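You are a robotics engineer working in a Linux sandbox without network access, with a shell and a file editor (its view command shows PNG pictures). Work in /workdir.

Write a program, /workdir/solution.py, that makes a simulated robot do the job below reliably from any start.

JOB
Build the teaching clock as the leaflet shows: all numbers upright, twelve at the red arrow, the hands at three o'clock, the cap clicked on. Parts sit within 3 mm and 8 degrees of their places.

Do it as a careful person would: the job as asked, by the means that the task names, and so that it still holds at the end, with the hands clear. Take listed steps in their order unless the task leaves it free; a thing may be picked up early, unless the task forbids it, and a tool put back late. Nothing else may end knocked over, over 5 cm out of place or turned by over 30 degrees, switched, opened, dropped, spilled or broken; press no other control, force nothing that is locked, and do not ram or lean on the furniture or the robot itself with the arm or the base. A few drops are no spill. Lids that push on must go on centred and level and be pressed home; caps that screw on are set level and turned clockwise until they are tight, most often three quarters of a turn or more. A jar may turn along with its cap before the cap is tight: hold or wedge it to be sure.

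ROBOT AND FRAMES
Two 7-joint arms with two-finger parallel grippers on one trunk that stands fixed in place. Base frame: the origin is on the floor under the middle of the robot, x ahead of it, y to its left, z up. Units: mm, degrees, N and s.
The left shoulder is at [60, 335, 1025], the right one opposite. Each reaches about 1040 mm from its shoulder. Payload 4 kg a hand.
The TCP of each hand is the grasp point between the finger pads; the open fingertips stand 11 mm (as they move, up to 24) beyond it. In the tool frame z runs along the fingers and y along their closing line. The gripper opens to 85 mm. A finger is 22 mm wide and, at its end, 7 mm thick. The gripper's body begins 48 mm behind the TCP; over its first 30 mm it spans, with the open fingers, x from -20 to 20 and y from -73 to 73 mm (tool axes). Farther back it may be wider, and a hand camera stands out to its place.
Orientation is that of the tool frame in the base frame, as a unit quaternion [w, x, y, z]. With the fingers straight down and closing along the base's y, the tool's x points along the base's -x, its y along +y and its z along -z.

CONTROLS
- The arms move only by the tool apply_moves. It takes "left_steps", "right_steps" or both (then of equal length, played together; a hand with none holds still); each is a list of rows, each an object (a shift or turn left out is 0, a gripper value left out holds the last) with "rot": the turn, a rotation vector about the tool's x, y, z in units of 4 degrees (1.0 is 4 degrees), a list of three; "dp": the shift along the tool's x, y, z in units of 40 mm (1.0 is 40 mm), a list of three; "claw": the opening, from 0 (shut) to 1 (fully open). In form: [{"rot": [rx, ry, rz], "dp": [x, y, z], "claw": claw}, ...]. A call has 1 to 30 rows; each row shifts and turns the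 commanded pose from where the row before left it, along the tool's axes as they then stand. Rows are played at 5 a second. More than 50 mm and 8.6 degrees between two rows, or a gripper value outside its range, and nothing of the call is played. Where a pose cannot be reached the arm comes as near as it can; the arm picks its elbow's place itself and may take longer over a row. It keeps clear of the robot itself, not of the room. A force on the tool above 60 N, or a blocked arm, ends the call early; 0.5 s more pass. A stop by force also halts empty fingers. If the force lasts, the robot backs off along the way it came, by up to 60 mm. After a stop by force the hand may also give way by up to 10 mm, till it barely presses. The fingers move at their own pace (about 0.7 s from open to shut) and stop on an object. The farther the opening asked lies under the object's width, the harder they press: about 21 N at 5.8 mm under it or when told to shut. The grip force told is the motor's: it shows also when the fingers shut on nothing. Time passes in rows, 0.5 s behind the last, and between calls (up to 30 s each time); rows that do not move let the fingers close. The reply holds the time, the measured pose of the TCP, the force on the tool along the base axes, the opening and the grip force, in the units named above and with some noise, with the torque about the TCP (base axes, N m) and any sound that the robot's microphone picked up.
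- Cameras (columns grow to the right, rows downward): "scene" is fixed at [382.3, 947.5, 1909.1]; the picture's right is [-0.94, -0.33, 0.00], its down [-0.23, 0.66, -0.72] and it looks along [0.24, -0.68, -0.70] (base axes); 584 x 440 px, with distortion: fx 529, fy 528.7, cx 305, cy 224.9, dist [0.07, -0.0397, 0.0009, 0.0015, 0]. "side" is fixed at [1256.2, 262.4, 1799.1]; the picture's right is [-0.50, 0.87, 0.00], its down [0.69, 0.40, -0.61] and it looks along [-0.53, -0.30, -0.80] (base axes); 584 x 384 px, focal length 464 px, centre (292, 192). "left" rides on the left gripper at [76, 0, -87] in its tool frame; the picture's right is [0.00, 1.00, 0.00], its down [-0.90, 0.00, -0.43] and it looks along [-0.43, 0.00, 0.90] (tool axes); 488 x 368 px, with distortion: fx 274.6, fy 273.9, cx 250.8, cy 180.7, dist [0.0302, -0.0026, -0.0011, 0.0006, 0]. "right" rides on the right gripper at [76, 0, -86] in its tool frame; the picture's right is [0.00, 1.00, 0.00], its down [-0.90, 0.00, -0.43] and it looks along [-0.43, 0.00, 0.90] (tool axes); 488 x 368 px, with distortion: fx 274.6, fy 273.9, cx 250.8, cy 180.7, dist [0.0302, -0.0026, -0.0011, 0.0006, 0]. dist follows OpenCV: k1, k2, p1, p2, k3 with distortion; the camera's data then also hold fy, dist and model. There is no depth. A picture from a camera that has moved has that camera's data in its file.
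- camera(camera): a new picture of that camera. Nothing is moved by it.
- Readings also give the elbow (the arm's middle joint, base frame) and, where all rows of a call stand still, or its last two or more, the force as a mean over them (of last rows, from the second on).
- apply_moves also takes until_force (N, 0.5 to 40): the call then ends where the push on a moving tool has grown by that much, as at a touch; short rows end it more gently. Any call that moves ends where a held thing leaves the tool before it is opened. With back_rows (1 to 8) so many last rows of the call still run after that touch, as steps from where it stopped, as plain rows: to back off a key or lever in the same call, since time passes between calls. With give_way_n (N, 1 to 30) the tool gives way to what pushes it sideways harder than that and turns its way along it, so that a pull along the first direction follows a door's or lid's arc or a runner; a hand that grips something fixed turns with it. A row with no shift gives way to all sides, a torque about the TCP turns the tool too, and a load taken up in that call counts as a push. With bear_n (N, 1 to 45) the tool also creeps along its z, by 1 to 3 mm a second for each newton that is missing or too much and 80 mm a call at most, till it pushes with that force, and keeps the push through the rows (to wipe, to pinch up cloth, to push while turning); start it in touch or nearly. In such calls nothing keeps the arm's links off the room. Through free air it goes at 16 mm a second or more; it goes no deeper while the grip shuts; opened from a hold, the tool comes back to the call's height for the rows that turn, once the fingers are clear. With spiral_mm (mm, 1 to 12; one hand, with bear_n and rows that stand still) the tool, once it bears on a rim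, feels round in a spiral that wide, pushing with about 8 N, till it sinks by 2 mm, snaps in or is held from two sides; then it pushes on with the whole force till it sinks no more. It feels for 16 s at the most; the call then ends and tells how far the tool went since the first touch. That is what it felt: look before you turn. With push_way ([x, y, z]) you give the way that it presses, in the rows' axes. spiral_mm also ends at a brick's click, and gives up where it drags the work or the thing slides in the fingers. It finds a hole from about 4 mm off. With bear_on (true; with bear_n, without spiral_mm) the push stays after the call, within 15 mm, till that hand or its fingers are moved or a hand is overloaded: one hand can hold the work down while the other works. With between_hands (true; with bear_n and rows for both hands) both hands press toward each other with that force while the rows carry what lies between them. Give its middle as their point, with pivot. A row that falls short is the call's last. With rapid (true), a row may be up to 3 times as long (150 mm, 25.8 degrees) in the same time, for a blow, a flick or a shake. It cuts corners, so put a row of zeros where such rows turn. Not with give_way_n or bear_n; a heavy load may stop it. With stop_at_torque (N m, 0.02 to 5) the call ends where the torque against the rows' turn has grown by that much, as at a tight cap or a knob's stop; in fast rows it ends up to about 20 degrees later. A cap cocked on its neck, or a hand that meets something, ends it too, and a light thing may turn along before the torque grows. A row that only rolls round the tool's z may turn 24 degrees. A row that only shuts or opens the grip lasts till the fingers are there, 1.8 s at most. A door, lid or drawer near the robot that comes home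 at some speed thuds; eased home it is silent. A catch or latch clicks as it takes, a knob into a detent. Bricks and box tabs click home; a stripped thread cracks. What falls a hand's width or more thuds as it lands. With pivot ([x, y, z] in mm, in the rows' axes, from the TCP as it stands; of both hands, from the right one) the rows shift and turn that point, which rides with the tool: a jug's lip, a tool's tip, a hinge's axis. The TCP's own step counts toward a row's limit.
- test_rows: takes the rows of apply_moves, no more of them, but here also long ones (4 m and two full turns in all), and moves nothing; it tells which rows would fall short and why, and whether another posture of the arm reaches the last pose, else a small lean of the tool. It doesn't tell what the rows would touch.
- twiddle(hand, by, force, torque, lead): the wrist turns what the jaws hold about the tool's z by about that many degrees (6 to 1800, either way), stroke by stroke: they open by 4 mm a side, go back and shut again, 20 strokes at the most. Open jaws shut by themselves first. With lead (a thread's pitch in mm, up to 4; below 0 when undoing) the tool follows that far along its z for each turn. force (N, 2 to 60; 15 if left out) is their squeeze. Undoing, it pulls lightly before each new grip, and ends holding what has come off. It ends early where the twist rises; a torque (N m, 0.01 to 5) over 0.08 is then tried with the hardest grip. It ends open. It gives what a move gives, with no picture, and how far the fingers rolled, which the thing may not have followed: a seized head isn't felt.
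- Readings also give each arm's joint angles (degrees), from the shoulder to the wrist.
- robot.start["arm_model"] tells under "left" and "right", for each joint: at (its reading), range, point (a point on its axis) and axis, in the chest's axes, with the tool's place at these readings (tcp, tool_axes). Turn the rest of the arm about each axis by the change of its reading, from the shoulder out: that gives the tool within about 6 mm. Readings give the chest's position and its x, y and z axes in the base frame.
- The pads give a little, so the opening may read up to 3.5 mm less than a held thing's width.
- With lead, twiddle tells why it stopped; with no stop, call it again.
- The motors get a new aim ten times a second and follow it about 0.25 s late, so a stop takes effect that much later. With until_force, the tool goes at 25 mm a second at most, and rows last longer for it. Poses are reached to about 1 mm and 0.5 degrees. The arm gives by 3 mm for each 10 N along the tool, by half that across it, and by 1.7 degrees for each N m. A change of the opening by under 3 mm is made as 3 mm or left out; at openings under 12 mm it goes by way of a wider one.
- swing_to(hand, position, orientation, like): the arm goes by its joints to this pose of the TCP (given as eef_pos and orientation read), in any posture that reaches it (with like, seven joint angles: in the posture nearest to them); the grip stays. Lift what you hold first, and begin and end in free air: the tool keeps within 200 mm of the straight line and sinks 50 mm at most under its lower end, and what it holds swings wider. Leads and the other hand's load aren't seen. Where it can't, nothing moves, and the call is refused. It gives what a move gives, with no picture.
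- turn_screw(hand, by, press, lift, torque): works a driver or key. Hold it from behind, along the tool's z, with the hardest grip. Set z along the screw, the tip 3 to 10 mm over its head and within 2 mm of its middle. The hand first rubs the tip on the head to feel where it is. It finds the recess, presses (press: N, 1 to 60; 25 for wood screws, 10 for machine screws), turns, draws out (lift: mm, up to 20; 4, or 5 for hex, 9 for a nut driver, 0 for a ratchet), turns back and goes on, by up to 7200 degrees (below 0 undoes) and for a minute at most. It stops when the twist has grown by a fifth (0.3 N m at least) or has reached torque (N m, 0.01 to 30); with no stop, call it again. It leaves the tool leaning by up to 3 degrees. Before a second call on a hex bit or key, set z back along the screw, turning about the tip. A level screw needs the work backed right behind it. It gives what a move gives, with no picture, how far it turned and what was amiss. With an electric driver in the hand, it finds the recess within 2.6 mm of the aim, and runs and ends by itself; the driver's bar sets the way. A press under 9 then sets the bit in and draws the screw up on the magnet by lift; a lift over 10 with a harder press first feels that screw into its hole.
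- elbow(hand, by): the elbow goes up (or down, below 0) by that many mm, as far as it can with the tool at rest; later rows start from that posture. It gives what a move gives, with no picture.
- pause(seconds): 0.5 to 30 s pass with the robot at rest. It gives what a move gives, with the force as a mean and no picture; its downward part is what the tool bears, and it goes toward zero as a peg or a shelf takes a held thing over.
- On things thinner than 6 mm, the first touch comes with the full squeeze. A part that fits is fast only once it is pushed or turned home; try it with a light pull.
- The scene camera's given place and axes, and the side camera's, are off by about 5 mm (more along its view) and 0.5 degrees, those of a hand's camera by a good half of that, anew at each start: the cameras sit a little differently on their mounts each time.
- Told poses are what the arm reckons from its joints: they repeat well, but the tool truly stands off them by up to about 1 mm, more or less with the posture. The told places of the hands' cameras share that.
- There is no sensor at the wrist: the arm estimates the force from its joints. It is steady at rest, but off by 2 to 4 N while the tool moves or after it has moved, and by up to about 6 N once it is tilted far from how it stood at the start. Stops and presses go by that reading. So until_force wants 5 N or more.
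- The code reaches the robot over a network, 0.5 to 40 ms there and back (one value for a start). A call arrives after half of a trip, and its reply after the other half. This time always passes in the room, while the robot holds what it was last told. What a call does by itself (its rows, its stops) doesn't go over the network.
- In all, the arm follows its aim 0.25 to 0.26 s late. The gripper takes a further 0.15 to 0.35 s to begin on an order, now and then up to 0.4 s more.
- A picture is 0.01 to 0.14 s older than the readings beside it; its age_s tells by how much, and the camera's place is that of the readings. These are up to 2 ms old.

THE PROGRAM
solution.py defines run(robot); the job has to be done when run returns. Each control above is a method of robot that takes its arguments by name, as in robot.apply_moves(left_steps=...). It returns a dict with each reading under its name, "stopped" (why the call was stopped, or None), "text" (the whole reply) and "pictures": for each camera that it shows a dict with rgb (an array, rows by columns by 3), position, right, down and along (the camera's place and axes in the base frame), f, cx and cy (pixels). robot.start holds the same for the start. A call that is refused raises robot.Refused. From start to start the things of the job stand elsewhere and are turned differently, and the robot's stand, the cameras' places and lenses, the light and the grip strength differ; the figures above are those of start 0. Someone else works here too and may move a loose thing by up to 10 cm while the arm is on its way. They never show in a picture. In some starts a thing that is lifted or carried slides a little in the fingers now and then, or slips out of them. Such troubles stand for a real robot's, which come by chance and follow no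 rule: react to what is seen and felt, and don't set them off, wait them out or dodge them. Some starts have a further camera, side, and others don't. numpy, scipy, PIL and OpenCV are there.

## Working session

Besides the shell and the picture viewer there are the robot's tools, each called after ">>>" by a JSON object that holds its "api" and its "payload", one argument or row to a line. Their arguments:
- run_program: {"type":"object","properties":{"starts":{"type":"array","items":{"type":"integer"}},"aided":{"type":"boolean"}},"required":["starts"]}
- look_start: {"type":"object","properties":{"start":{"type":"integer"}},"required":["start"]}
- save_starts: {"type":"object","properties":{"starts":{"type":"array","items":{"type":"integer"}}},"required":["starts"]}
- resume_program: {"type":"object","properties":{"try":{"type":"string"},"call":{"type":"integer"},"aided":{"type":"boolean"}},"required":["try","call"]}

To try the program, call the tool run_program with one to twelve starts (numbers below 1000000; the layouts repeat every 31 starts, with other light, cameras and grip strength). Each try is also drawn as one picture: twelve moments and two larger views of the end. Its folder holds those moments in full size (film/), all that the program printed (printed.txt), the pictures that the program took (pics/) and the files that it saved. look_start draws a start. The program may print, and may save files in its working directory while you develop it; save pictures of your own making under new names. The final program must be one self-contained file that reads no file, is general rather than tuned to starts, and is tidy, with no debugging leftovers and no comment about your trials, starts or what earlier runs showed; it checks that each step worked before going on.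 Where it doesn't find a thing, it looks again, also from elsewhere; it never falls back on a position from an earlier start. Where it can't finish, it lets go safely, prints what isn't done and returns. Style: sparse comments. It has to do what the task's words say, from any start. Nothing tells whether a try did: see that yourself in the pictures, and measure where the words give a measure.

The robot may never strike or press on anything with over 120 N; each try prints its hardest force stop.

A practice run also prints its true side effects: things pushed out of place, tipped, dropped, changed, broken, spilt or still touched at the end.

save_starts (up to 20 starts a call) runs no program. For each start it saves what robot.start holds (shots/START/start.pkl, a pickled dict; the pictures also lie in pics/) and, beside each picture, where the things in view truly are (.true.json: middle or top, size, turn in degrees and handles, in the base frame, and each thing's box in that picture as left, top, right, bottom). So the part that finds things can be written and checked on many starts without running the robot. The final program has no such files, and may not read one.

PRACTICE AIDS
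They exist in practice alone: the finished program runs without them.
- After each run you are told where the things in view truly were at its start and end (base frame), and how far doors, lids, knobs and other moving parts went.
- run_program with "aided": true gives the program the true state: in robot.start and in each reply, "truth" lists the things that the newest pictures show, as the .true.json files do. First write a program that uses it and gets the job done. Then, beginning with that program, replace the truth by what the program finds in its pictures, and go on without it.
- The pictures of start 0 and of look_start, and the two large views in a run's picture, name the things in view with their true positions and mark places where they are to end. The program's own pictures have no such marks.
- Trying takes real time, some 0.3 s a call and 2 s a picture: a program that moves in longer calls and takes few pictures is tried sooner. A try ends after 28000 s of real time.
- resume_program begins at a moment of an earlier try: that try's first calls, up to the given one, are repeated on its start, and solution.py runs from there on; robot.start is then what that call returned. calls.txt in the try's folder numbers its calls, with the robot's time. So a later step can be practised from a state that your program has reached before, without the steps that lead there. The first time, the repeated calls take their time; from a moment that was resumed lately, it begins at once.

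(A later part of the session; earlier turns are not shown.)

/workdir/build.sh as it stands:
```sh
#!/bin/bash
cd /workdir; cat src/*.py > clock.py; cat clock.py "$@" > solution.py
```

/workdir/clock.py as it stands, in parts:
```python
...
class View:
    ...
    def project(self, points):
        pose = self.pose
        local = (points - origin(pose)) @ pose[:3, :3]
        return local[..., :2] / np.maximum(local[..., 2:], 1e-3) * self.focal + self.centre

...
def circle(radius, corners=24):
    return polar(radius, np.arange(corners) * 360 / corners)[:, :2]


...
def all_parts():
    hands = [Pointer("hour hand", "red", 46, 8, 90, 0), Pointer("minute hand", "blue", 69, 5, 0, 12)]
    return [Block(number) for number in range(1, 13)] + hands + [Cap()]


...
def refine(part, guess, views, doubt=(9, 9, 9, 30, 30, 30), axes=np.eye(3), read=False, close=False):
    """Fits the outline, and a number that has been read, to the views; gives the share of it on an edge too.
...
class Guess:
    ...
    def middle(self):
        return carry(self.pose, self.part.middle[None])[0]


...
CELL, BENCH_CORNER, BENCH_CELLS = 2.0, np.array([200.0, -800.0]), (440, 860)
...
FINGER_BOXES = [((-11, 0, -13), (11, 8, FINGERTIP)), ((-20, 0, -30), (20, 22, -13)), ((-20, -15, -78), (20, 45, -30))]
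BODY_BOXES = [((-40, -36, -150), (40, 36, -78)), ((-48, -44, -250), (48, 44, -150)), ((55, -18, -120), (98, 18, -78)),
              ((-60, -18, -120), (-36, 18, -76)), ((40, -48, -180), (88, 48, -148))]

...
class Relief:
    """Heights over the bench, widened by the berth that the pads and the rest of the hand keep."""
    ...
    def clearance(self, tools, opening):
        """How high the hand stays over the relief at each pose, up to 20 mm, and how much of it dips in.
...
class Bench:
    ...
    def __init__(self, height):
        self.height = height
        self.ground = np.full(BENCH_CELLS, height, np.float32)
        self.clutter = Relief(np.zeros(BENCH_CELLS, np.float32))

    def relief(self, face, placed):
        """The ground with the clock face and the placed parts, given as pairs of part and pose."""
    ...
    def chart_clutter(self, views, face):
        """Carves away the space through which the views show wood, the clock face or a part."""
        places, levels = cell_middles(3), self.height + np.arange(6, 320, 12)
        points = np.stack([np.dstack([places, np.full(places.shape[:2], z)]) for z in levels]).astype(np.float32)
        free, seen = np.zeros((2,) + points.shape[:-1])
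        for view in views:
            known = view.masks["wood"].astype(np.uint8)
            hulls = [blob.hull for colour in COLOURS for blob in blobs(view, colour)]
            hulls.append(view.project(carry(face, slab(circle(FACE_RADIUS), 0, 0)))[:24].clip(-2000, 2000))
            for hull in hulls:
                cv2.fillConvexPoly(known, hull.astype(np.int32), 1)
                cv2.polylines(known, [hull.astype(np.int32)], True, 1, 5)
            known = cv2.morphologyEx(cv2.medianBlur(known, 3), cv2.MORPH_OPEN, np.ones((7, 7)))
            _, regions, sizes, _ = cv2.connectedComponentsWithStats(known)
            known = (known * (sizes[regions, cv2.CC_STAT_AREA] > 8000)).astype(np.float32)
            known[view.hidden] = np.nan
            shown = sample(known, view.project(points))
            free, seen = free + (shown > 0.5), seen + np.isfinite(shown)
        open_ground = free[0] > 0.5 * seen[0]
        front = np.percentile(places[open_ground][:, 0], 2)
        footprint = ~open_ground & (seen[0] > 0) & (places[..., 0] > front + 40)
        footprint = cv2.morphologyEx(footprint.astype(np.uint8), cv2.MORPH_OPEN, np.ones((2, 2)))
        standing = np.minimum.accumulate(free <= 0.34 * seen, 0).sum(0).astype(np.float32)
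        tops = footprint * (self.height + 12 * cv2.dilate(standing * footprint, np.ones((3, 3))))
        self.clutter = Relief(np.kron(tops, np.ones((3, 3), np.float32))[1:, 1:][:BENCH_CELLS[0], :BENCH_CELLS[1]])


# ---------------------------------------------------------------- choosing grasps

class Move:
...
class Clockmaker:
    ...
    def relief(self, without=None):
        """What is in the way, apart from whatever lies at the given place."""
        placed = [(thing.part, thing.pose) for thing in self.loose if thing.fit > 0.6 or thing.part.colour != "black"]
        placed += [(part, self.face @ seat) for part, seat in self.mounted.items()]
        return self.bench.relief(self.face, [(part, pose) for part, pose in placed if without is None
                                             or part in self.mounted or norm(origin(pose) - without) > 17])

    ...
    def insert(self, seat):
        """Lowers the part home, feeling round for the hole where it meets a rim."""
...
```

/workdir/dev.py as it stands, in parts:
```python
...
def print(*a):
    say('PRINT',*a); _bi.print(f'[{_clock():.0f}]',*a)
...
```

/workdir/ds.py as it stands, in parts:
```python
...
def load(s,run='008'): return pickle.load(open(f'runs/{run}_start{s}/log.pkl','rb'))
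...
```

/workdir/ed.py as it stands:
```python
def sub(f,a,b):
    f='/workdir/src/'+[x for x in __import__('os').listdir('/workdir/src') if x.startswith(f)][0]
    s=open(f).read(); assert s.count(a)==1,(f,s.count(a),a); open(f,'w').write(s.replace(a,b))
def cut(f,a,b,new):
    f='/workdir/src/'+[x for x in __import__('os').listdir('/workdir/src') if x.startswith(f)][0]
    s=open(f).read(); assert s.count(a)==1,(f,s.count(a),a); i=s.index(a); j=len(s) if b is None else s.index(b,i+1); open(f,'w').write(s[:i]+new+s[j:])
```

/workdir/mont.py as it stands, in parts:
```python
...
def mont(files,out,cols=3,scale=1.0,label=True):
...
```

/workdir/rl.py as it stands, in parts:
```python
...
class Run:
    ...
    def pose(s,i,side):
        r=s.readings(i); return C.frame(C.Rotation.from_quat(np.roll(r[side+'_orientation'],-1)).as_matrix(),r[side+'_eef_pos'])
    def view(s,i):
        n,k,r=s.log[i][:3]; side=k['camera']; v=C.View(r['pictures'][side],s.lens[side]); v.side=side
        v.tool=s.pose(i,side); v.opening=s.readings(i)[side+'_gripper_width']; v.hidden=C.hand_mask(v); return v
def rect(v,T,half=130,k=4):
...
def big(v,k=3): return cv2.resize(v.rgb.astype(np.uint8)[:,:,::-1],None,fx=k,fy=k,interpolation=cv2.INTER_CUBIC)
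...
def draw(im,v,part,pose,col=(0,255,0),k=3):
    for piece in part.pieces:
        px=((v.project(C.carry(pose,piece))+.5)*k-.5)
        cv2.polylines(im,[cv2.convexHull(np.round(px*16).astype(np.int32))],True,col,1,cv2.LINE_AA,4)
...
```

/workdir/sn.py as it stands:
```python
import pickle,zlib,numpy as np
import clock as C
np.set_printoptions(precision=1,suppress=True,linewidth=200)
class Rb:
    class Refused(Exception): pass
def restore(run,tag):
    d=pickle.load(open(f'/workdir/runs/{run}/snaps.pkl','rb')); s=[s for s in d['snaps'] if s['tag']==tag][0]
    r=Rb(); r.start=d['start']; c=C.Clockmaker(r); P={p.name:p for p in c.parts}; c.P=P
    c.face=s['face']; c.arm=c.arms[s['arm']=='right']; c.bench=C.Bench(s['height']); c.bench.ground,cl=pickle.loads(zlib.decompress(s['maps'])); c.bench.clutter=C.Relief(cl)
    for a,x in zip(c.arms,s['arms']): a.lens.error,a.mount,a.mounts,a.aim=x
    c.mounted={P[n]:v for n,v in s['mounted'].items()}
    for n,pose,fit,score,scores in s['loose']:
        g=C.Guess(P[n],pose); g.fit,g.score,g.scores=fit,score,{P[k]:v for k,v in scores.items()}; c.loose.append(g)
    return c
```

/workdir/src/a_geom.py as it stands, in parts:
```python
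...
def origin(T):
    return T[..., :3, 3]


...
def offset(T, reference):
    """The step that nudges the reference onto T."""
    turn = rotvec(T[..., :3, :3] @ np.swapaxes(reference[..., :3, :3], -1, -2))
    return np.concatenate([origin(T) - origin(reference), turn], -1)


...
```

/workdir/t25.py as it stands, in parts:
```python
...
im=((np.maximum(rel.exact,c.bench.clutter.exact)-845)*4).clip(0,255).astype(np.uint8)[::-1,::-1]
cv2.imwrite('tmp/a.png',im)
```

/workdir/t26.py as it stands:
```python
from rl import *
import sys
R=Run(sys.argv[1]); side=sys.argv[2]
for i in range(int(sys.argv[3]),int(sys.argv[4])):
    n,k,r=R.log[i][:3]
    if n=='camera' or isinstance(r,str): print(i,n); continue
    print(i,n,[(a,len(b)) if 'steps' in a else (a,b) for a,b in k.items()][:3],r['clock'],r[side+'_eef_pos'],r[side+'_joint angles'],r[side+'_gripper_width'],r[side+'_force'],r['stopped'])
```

```bash
cd /workdir && cat runs/014_start3/dev.txt | cut -c1-200
```

```text
[979 #4]   text: heard: thud, thud
[984 #5] inspect None ('black', array([ 803.2, -753.7,  859.7]))
[990 #9] inspect None ('black', array([ 743.1, -673.7,  877.5]))
[996 #13] inspect cap 1.01 1.01 False 1 [ 699.3 -193.2  866.3] tilt 0 ('black', array([ 699. , -192.8,  868.9]))
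[996 #13] PLAN cap right w20 tilt 0 lean 20->20 cost 1.6 tip [-0.   1.7 -0.2] FINAL
[1000 #15] hover 0.84 [-0.3  0.5  0.   0.  -0.  -0. ]
[1008 #23] held 0.79 [ 0.  -0.1  0.5 -0.1  0.  -0. ] open 20.00
[1008 #23] face True [ 1.2 -1.4  0.1]
[1009 #25] held 0.82 [0.1 0.2 0.1 0.  0.1 0. ] open 20.00
[1009 #25] near face [-1.1  1.5  2.3  0.   0.   0. ]
[1015 #30] down [-0.4 -0.   1.3  0.2 -0.3 -0. ] [-1.4, -2.3, 7.0]
[1016 #31] down [-0.4 -0.   1.4  0.2 -0.2 -0. ] [1.0, -1.1, 3.1]
[1016 #32] cap at [-0.4  0.1  1.5  0.2 -0.2 -0. ]
[1028 #39] seen 0.83 [-0.1 -0.4  2.7  1.6 -0.1 -0. ]
[1037 #46] touch [-0.  -0.2  0.7 -0.   0.1 -0. ] [0.6, -1.1, 3.0]
[1039 #47] bear 5 [ 0.1 -0.1  0.6  0.1  0.   0. ] [0.0, -1.5, 5.1]
[1040 #48] bear 10 [ 0.1 -0.1  0.4  0.3 -0.   0. ] [-1.6, -3.0, 9.4]
[1042 #49] bear 15 [-0.  -0.1  0.3  0.4 -0.1  0. ] [-2.9, -4.3, 14.7]
[1043 #50] bear 20 [-0.  -0.   0.   0.6 -0.4 -0.1] [-4.3, -5.6, 19.8]
[1043 #51]   text: heard: snap
[1045 #51] bear 30 [-0.4 -0.5 -1.2  0.7 -0.6 -0.1] [-9.2, -9.5, 28.6]
[1046 #52] bear 40 [-0.5 -0.6 -1.3  1.1 -1.  -0. ] [-12.0, -12.0, 39.4]
[1048 #53] bear 45 [-0.6 -0.6 -1.3  1.2 -1.2 -0. ] [-14.9, -14.5, 45.5]
[1049 #54] bear 5 [-0.2 -0.2 -0.9  0.1  0.1  0. ] [-2.6, -5.0, 9.1]
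[1059 #63] touch [-0.3 -0.1 -0.6 -0.5  0.1 -0.1] [0.3, -1.4, 1.9]
[1070 #69] seen 0.82 [ 0.1 -1.2  1.7  3.1 -0.   0. ]
[1076 #71] ===== end (resume call 71)
[1076 #71] END real 144
```

View /workdir/runs/014_start3/film.png

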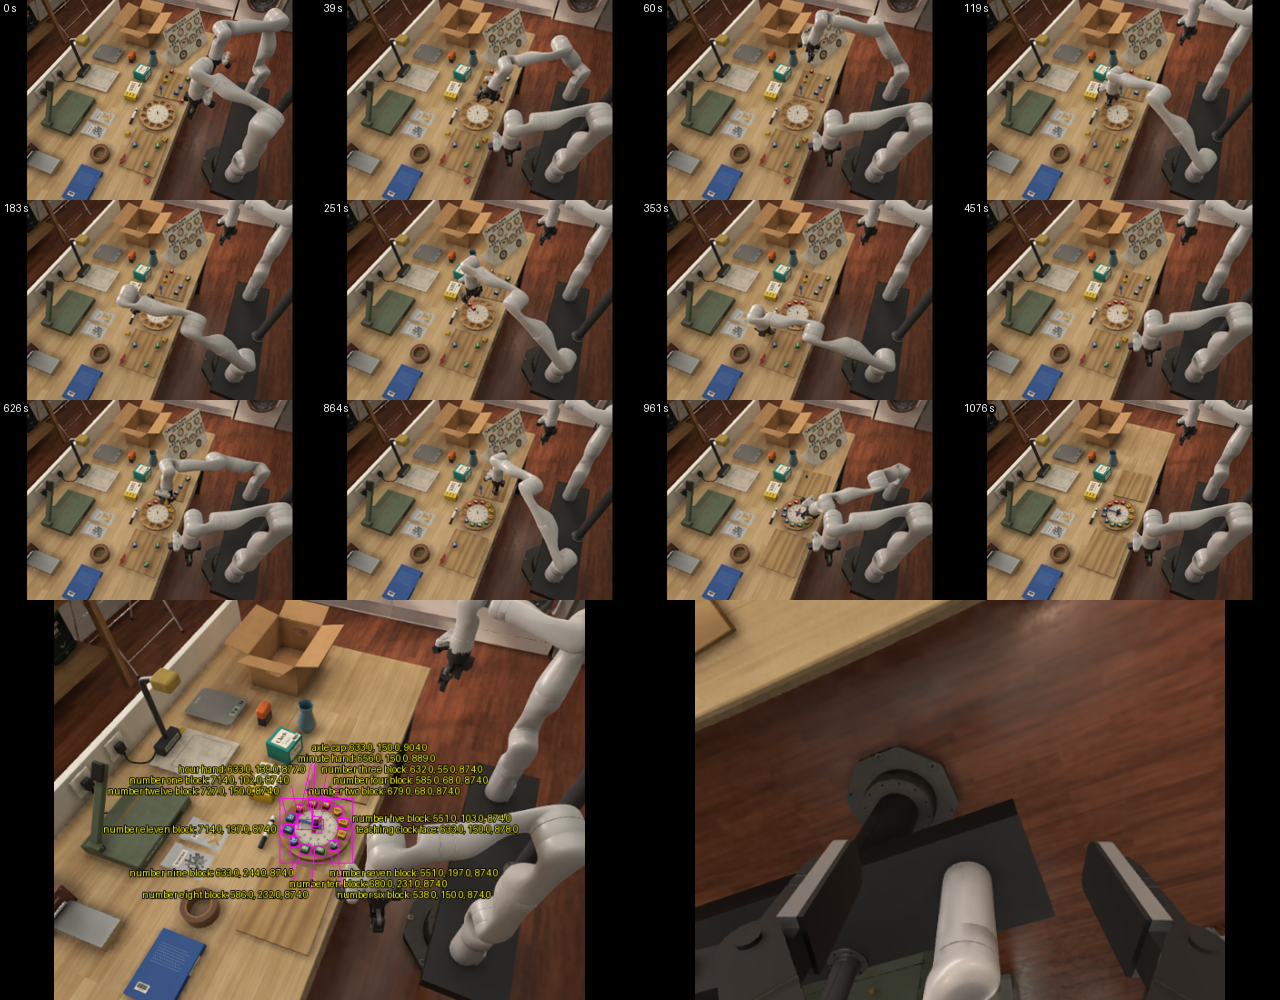

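```bash
cd /workdir && cat mont.py; ls shots/3 shots/3/pics; python3 mont.py tmp/m.png 4 0.62 $(for s in 0 1 2 3 4 5 6 7 8 9 10 11 12 13 14 15; do ls shots/$s/pics/*scene.png; done)
```

```text
import cv2,sys,numpy as np
def mont(files,out,cols=3,scale=1.0,label=True):
    ims=[cv2.imread(f) if isinstance(f,str) else f for f in files]
    h=max(i.shape[0] for i in ims); w=max(i.shape[1] for i in ims)
    o=[]
    for f,i in zip(files,ims):
        c=np.zeros((h,w,3),np.uint8); c[:i.shape[0],:i.shape[1]]=i
        c=cv2.resize(c,None,fx=scale,fy=scale,interpolation=cv2.INTER_CUBIC if scale>1 else cv2.INTER_AREA)
        if label and isinstance(f,str): cv2.putText(c,f.split('/')[-1],(3,12),0,0.45,(255,255,0),1)
        o.append(c)
    while len(o)%cols: o.append(np.zeros_like(o[0]))
    cv2.imwrite(out,np.vstack([np.hstack(o[r:r+cols]) for r in range(0,len(o),cols)]))
if __name__=='__main__':
    mont(sys.argv[4:],sys.argv[1],int(sys.argv[2]),float(sys.argv[3]))
shots/3:
pics
start.pkl

shots/3/pics:
000_left.json
000_left.png
000_left.true.json
000_right.json
000_right.png
000_right.true.json
000_scene.json
000_scene.png
000_scene.true.json
000_side.json
000_side.png
000_side.true.json
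```

View /workdir/tmp/m.png

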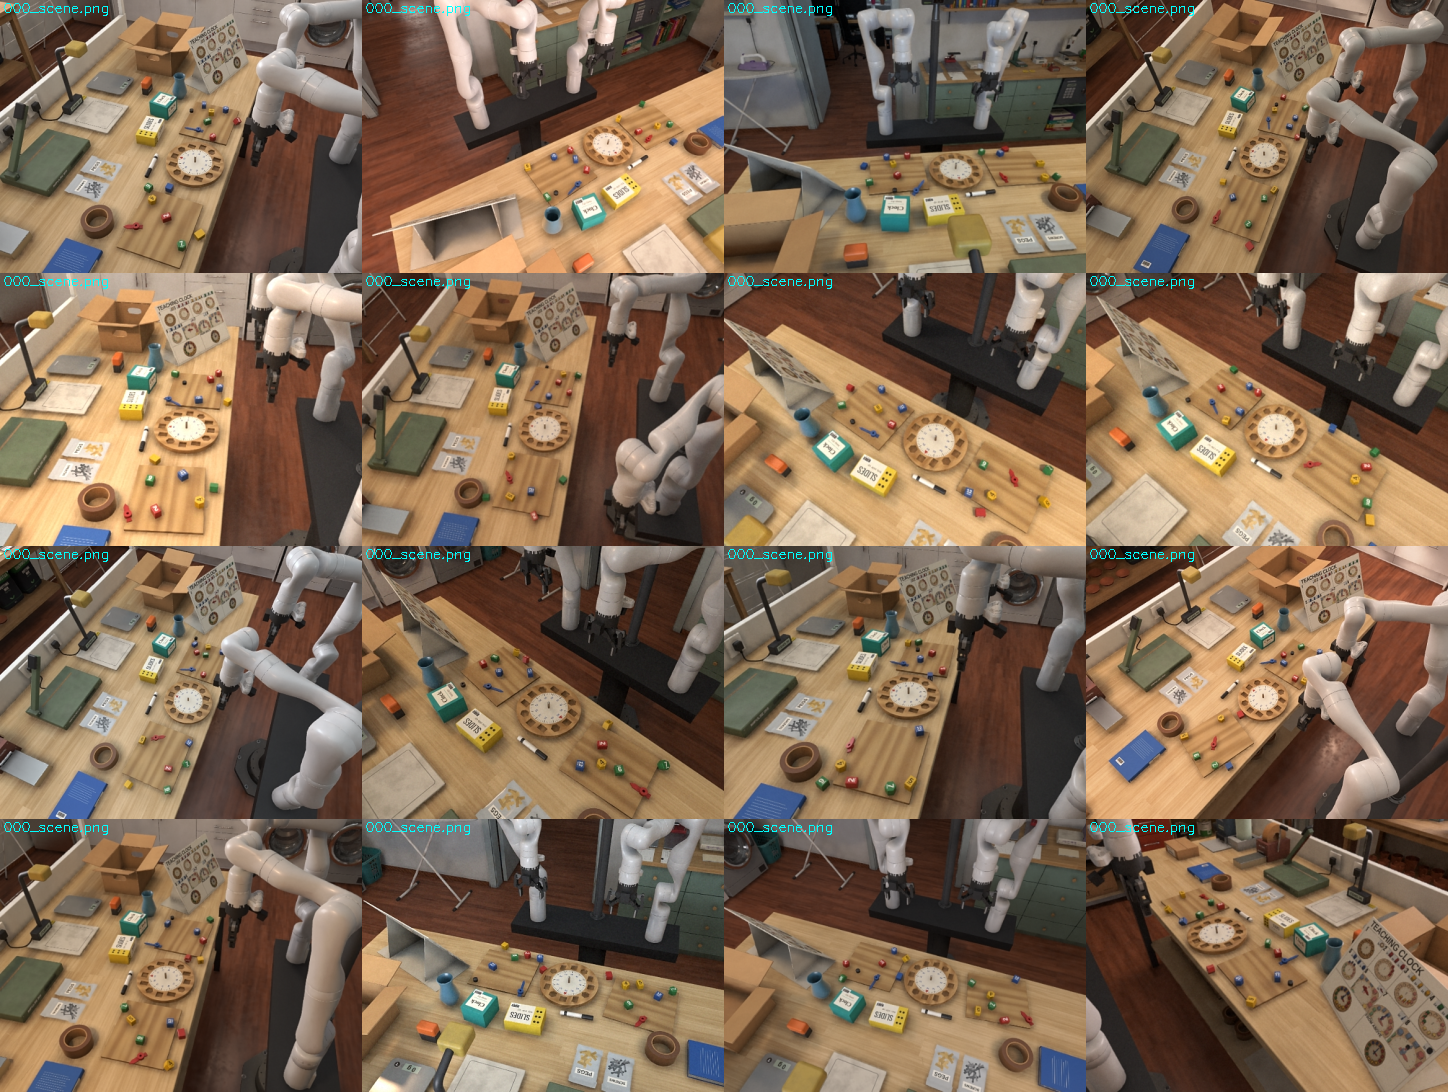

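```bash
cd /workdir && cat > t28.py <<'E'
from sn import *
import cv2,sys
ims=[]
for run in sys.argv[1:]:
    c=restore(run,'block 1')
    h=np.maximum(c.relief().exact,c.bench.clutter.exact)-850
    im=cv2.applyColorMap((np.sqrt(h.clip(0)/330)*255).clip(0,255).astype(np.uint8),cv2.COLORMAP_JET)
    for t in c.loose:
        p=((t.middle[:2]-C.BENCH_CORNER)/2).astype(int); cv2.circle(im,(int(p[1]),int(p[0])),9,(255,255,255),1)
    im=im[::-1,::-1].copy()
    for y in range(-700,901,100): cv2.putText(im,str(y),(860-(y+800)//2-12,435),0,.35,(255,255,255))
    for x in range(300,1001,100): cv2.putText(im,str(x),(2,440-(x-200)//2),0,.35,(255,255,255))
    ims.append(im)
import mont; mont.mont(ims,'tmp/a.png',2,0.9)
E
python3 t28.py 013_start0 013_start1 013_start2 013_start3; python3 t26.py 014_start3 right 0 8
```

```text
0 apply_moves [('right_steps', 21)] 978.2 [747.2, -741.8, 968.1] [-32.8, 60.3, 20.2, 29.1, -36.8, 71.4, -44.7] 85.3 [0.0, 1.1, 2.5] None
1 pause [('seconds', 0.5)] 979.2 [747.8, -740.9, 966.9] [-32.7, 60.3, 20.2, 29.2, -36.8, 71.3, -44.7] 85.3 [0.3, -1.3, 2.0] None
2 camera
3 apply_moves [('right_steps', 20)] 983.9 [756.8, -726.8, 967.8] [-23.4, 55.9, 10.2, 37.9, -0.1, 59.8, 87.5] 85.3 [1.5, -0.8, -0.1] None
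4 camera
5 apply_moves [('right_steps', 2)] 985.1 [715.8, -666.6, 995.4] [-23.8, 57.0, 7.8, 25.3, -2.4, 84.3, 87.4] 85.3 [0.6, -1.2, -0.1] None
6 camera
7 apply_moves [('right_steps', 20)] 989.7 [688.0, -661.9, 984.0] [-22.6, 43.1, 25.4, 63.5, -40.5, 58.7, -35.3] 85.3 [1.4, -2.0, 0.8] None
```

View /workdir/tmp/a.png

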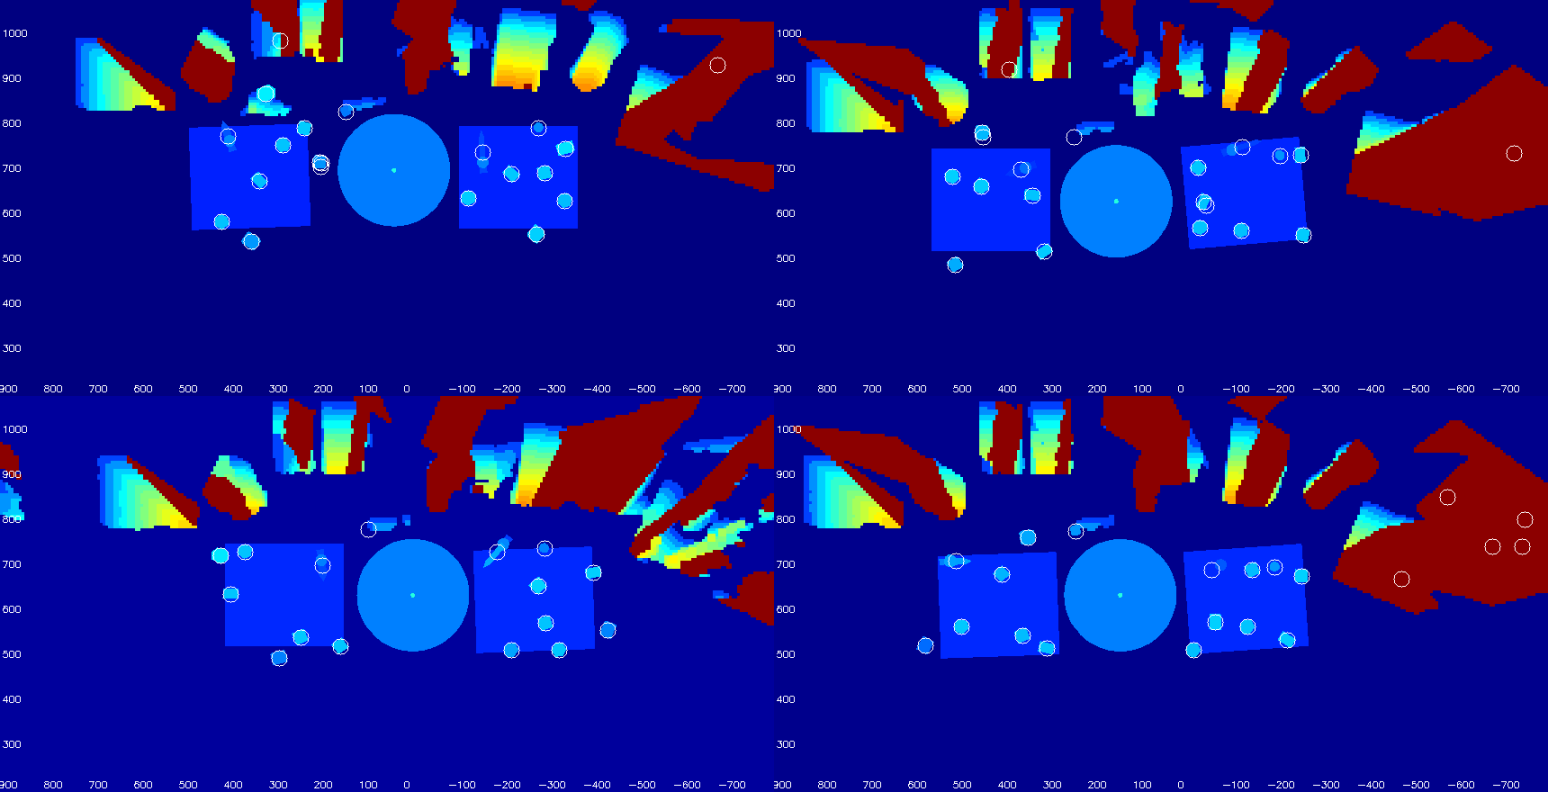

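```bash
cd /workdir && cat > t29.py <<'E'
from rl import *
import mont
ims=[]
for run in ('013_start0','013_start2','013_start3'):
    R=Run(run); cams=[i for i in R.cams if i<47 and R.log[i][1]['camera']=='right'][-3:]
    for i in cams:
        v=R.view(i); im=v.rgb.astype(np.uint8)[:,:,::-1].copy()
        e=cv2.morphologyEx(v.masks['wood'].astype(np.uint8),cv2.MORPH_GRADIENT,np.ones((2,2)))>0
        im[~v.masks['wood']]=(im[~v.masks['wood']]*0.7+np.array([70,0,0])).clip(0,255)
        ims.append(im); print(run,i,C.origin(v.tool)-C.origin(R.face),v.eye-C.origin(R.face))
mont.mont(ims,'tmp/a.png',3,1)
E
python3 t29.py
```

```text
013_start0 37 [-43.98 -21.65 120.1 ] [ -47.68 -110.74  202.46]
013_start0 43 [-48.18 -34.25 116.6 ] [-16.6  -17.04 233.14]
013_start0 45 [-36.68 -36.85 119.7 ] [-115.45    5.41  202.52]
013_start2 42 [-106.61 -326.39  225.22] [ -64.39 -287.09  323.41]
013_start2 44 [ -65.71 -350.59  197.32] [ -56.24 -258.2   263.09]
013_start2 46 [-133.51 -271.19   97.82] [ -58.27 -309.    174.13]
013_start3 41 [  52.49 -328.65  226.87] [  91.33 -292.49  320.15]
013_start3 43 [-107.51 -328.65  226.17] [ -68.49 -292.76  319.35]
013_start3 45 [ -57.91 -358.75  204.17] [ -25.96 -294.58  283.87]
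```

View /workdir/tmp/a.png

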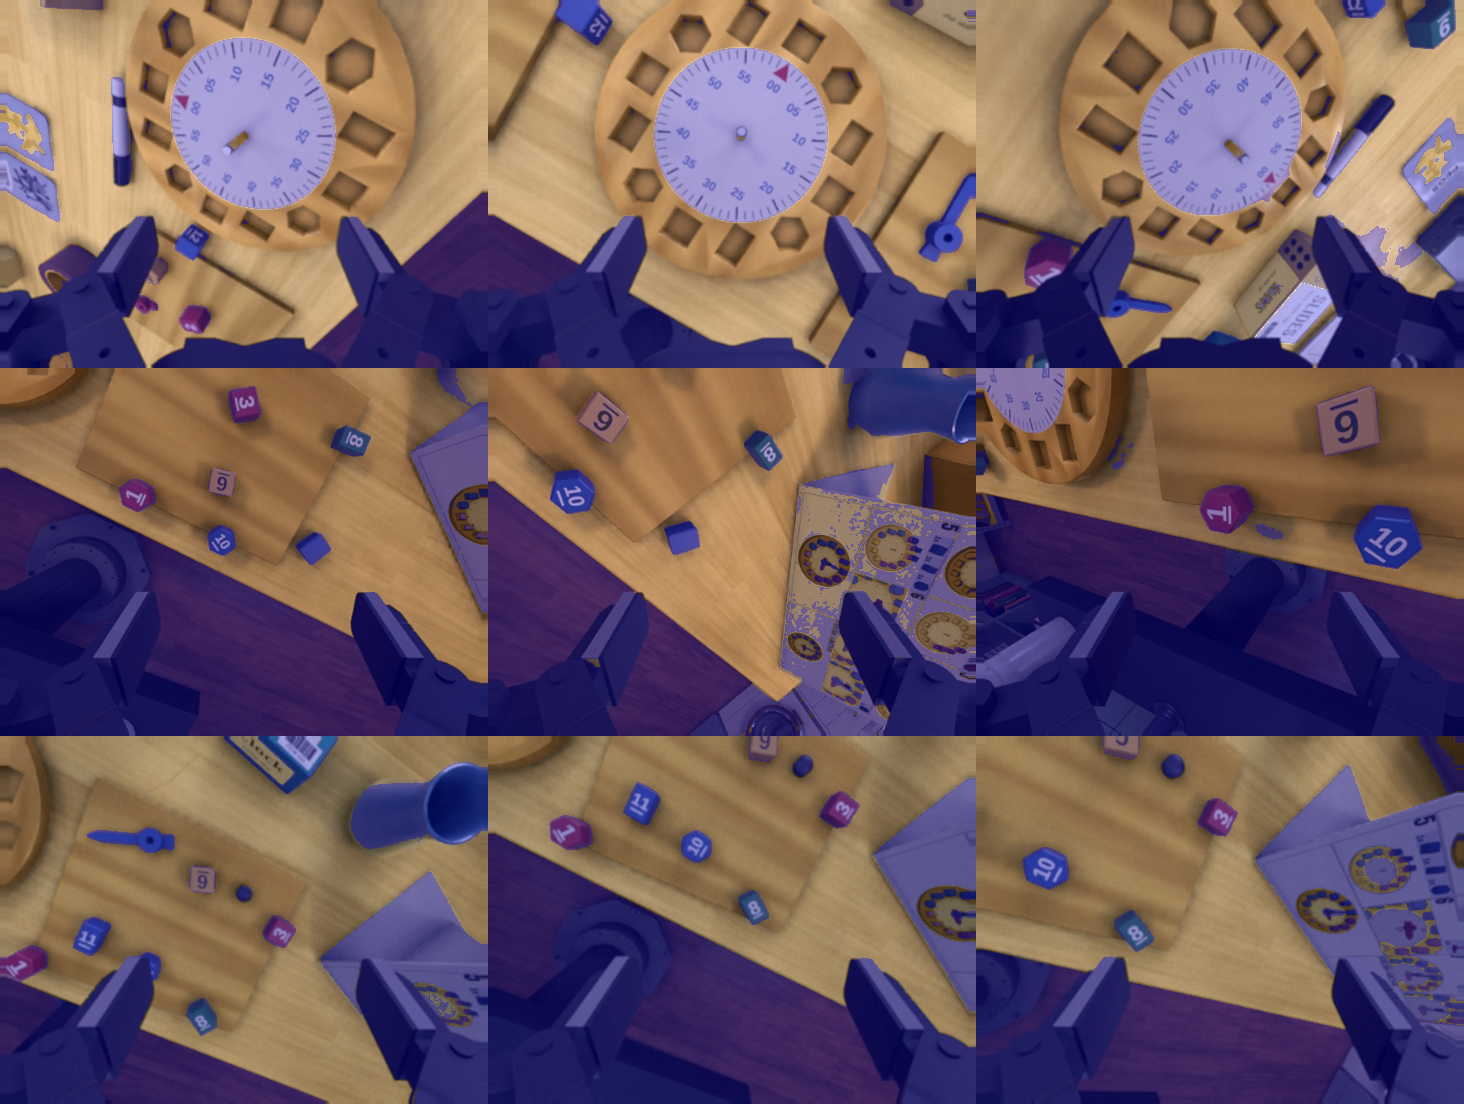

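```bash
cd /workdir && cat > /tmp/e.py <<'E'
import sys; sys.path.insert(0,'/workdir')
from ed import *
sub('g','''BODY_BOXES = [((-40, -36, -150), (40, 36, -78)), ((-48, -44, -250), (48, 44, -150)), ((55, -18, -120), (98, 18, -78)),
              ((-60, -18, -120), (-36, 18, -76)), ((40, -48, -180), (88, 48, -148))]''',
'''BODY_BOXES = [((-40, -36, -150), (40, 36, -78)), ((-48, -44, -370), (48, 44, -150)), ((55, -18, -120), (98, 18, -78)),
              ((-60, -18, -120), (-36, 18, -76)), ((40, -48, -180), (88, 48, -148))]''')
sub('g','''        footprint = ~open_ground & (seen[0] > 0) & (places[..., 0] > front + 40)
''','''        footprint = ~open_ground & (places[..., 0] > front + 40)
''')
sub('g','''        tops = footprint * (self.height + 12 * cv2.dilate(standing * footprint, np.ones((3, 3))))
        self.clutter = Relief(np.kron(tops, np.ones((3, 3), np.float32))[1:, 1:][:BENCH_CELLS[0], :BENCH_CELLS[1]])
''','''        tops = footprint * (self.height + 12 * cv2.dilate(standing * footprint, np.ones((3, 3))))
        closed = cv2.morphologyEx(tops, cv2.MORPH_CLOSE, cv2.getStructuringElement(cv2.MORPH_ELLIPSE, (17, 17)))
        closed, core = (np.kron(a, np.ones((3, 3), np.float32))[1:BENCH_CELLS[0] + 1, 1:BENCH_CELLS[1] + 1]
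                        for a in (closed, cv2.erode(tops, np.ones((3, 3)))))
        self.clutter, self.taken = Relief(closed), core
''')
sub('g','''        self.clutter = Relief(np.zeros(BENCH_CELLS, np.float32))
''','''        self.taken = np.zeros(BENCH_CELLS, np.float32)
        self.clutter = Relief(self.taken)
''')
E
python3 /tmp/e.py; ./build.sh; cat > t30.py <<'E'
from sn import *
from rl import Run
import cv2,sys,mont
ims=[]
for run in sys.argv[1:]:
    c=restore(run,'block 1'); R=Run(run)
    if not ims: print(c.arms[0].wrist)
    n=[s['call'] for s in pickle.load(open(f'runs/{run}/snaps.pkl','rb'))['snaps']][0]
    views=[R.view(i) for i in R.cams if i<n][-16:]
    c.bench.chart_clutter(views,c.face)
    h=np.maximum(c.relief().exact,c.bench.clutter.exact)-850
    im=cv2.applyColorMap((np.sqrt(h.clip(0)/330)*255).clip(0,255).astype(np.uint8),cv2.COLORMAP_JET)
    im[(c.bench.taken>0)]//=2
    for t in c.loose:
        p=((t.middle[:2]-C.BENCH_CORNER)/2).astype(int); cv2.circle(im,(int(p[1]),int(p[0])),9,(255,255,255),1)
    out=[]
    for i,(nm,k,r) in enumerate(R.log):
        if nm=='apply_moves':
            s='left' if 'left_steps' in k else 'right'; T=R.pose(i,s)
            d=c.bench.clutter.clearance(T[None],r[s+'_gripper_width'])[1][0]
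            if d>0: out.append((round(d,1),i,(C.origin(T)-C.origin(c.face)).round().tolist()))
    print(run,len(out),sorted(out)[::-1][:6])
    im=im[::-1,::-1].copy()
    for y in range(-700,901,100): cv2.putText(im,str(y),(860-(y+800)//2-12,435),0,.35,(255,255,255))
    for x in range(300,1001,100): cv2.putText(im,str(x),(2,440-(x-200)//2),0,.35,(255,255,255))
    ims.append(im)
mont.mont(ims,'tmp/a.png',2,0.9)
E
python3 t30.py 013_start0 013_start1 013_start2 013_start3
```

```text
309.50006462034867
013_start0 1 [(np.float64(0.0), 50, [19.0, -401.0, 210.0])]
013_start1 2 [(np.float64(0.3), 641, [146.0, 300.0, 11.0]), (np.float64(0.3), 640, [146.0, 300.0, 11.0])]
013_start2 0 []
013_start3 2 [(np.float64(0.1), 89, [-104.0, 442.0, 11.0]), (np.float64(0.1), 88, [-104.0, 442.0, 11.0])]
```

View /workdir/tmp/a.png

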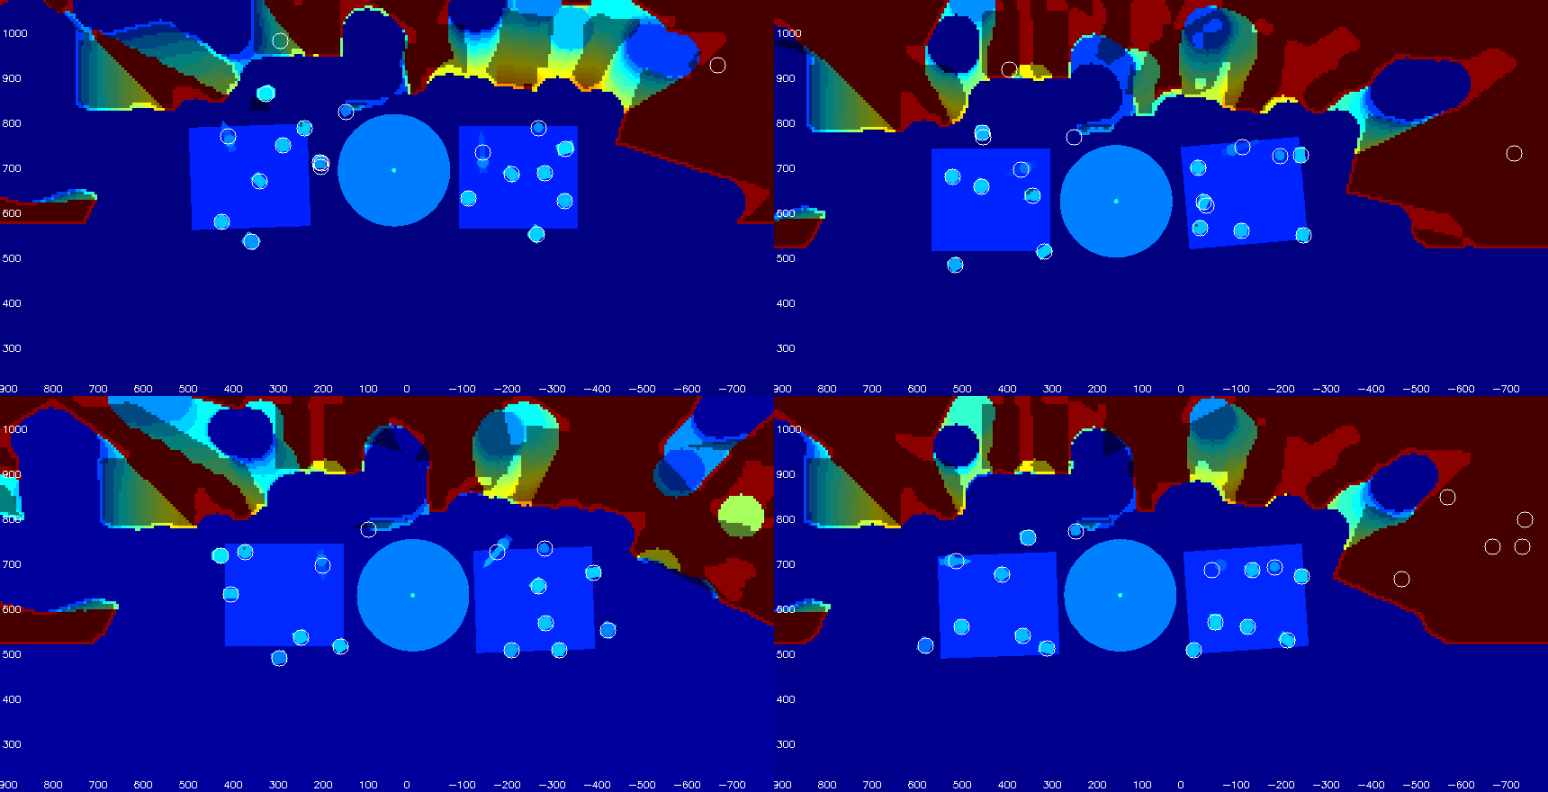

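```bash
cd /workdir && cat > t31.py <<'E'
from rl import *
import mont
R=Run('014_start3')
print([ (k,v) for k,v in R.log[50][2].items() if k not in('text',) and not k.startswith(('left','right','chest'))])
cap=C.all_parts()[14]; ims=[]
seat=R.face@cap.seats[0]
for i in R.cams[-6:]:
    v=R.view(i)
    for close in (False,True):
        p,f=C.refine(cap,seat,[v],(0.7,0.7,0.7,0.01,0.01,30),close=close); print(i,close,round(f,2),C.offset(p,seat))
    im=big(v,4); draw(im,v,cap,seat,k=4); c=(v.project(C.origin(seat))*4).astype(int); ims.append(im[max(c[1]-200,0):c[1]+200,c[0]-200:c[0]+200])
mont.mont(ims,'tmp/a.png',3,1)
E
python3 t31.py
```

```text
[('stopped', None), ('clock', 1044.8), ('heard', 'snap'), ('pictures', {})]
31 False 0.39 [-0.33 -0.53  0.24  0.   -0.    6.79]
31 True 0.78 [-0.17 -0.38  0.58  0.   -0.   -1.71]
34 False 0.34 [-0.53 -0.51  0.39  0.   -0.    0.73]
34 True 0.77 [-0.64 -0.43  0.52  0.   -0.    0.98]
36 False 0.28 [-1.03 -0.3  -0.86  0.    0.    0.48]
36 True 0.84 [ 1.03 -0.77  1.08  0.    0.   -9.25]
38 False 0.53 [-0.33  0.99  1.23  0.   -0.    5.04]
38 True 0.9 [-0.34  1.15  1.2   0.   -0.   16.78]
66 False 0.52 [-0.16  0.2   0.33  0.   -0.   13.05]
66 True 0.92 [-0.16  0.4   0.24  0.   -0.    0.66]
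68 False 0.27 [ -1.44  -0.85  -1.14   0.     0.   -14.16]
68 True 0.86 [  0.78  -1.41   0.74   0.     0.   -10.43]
```

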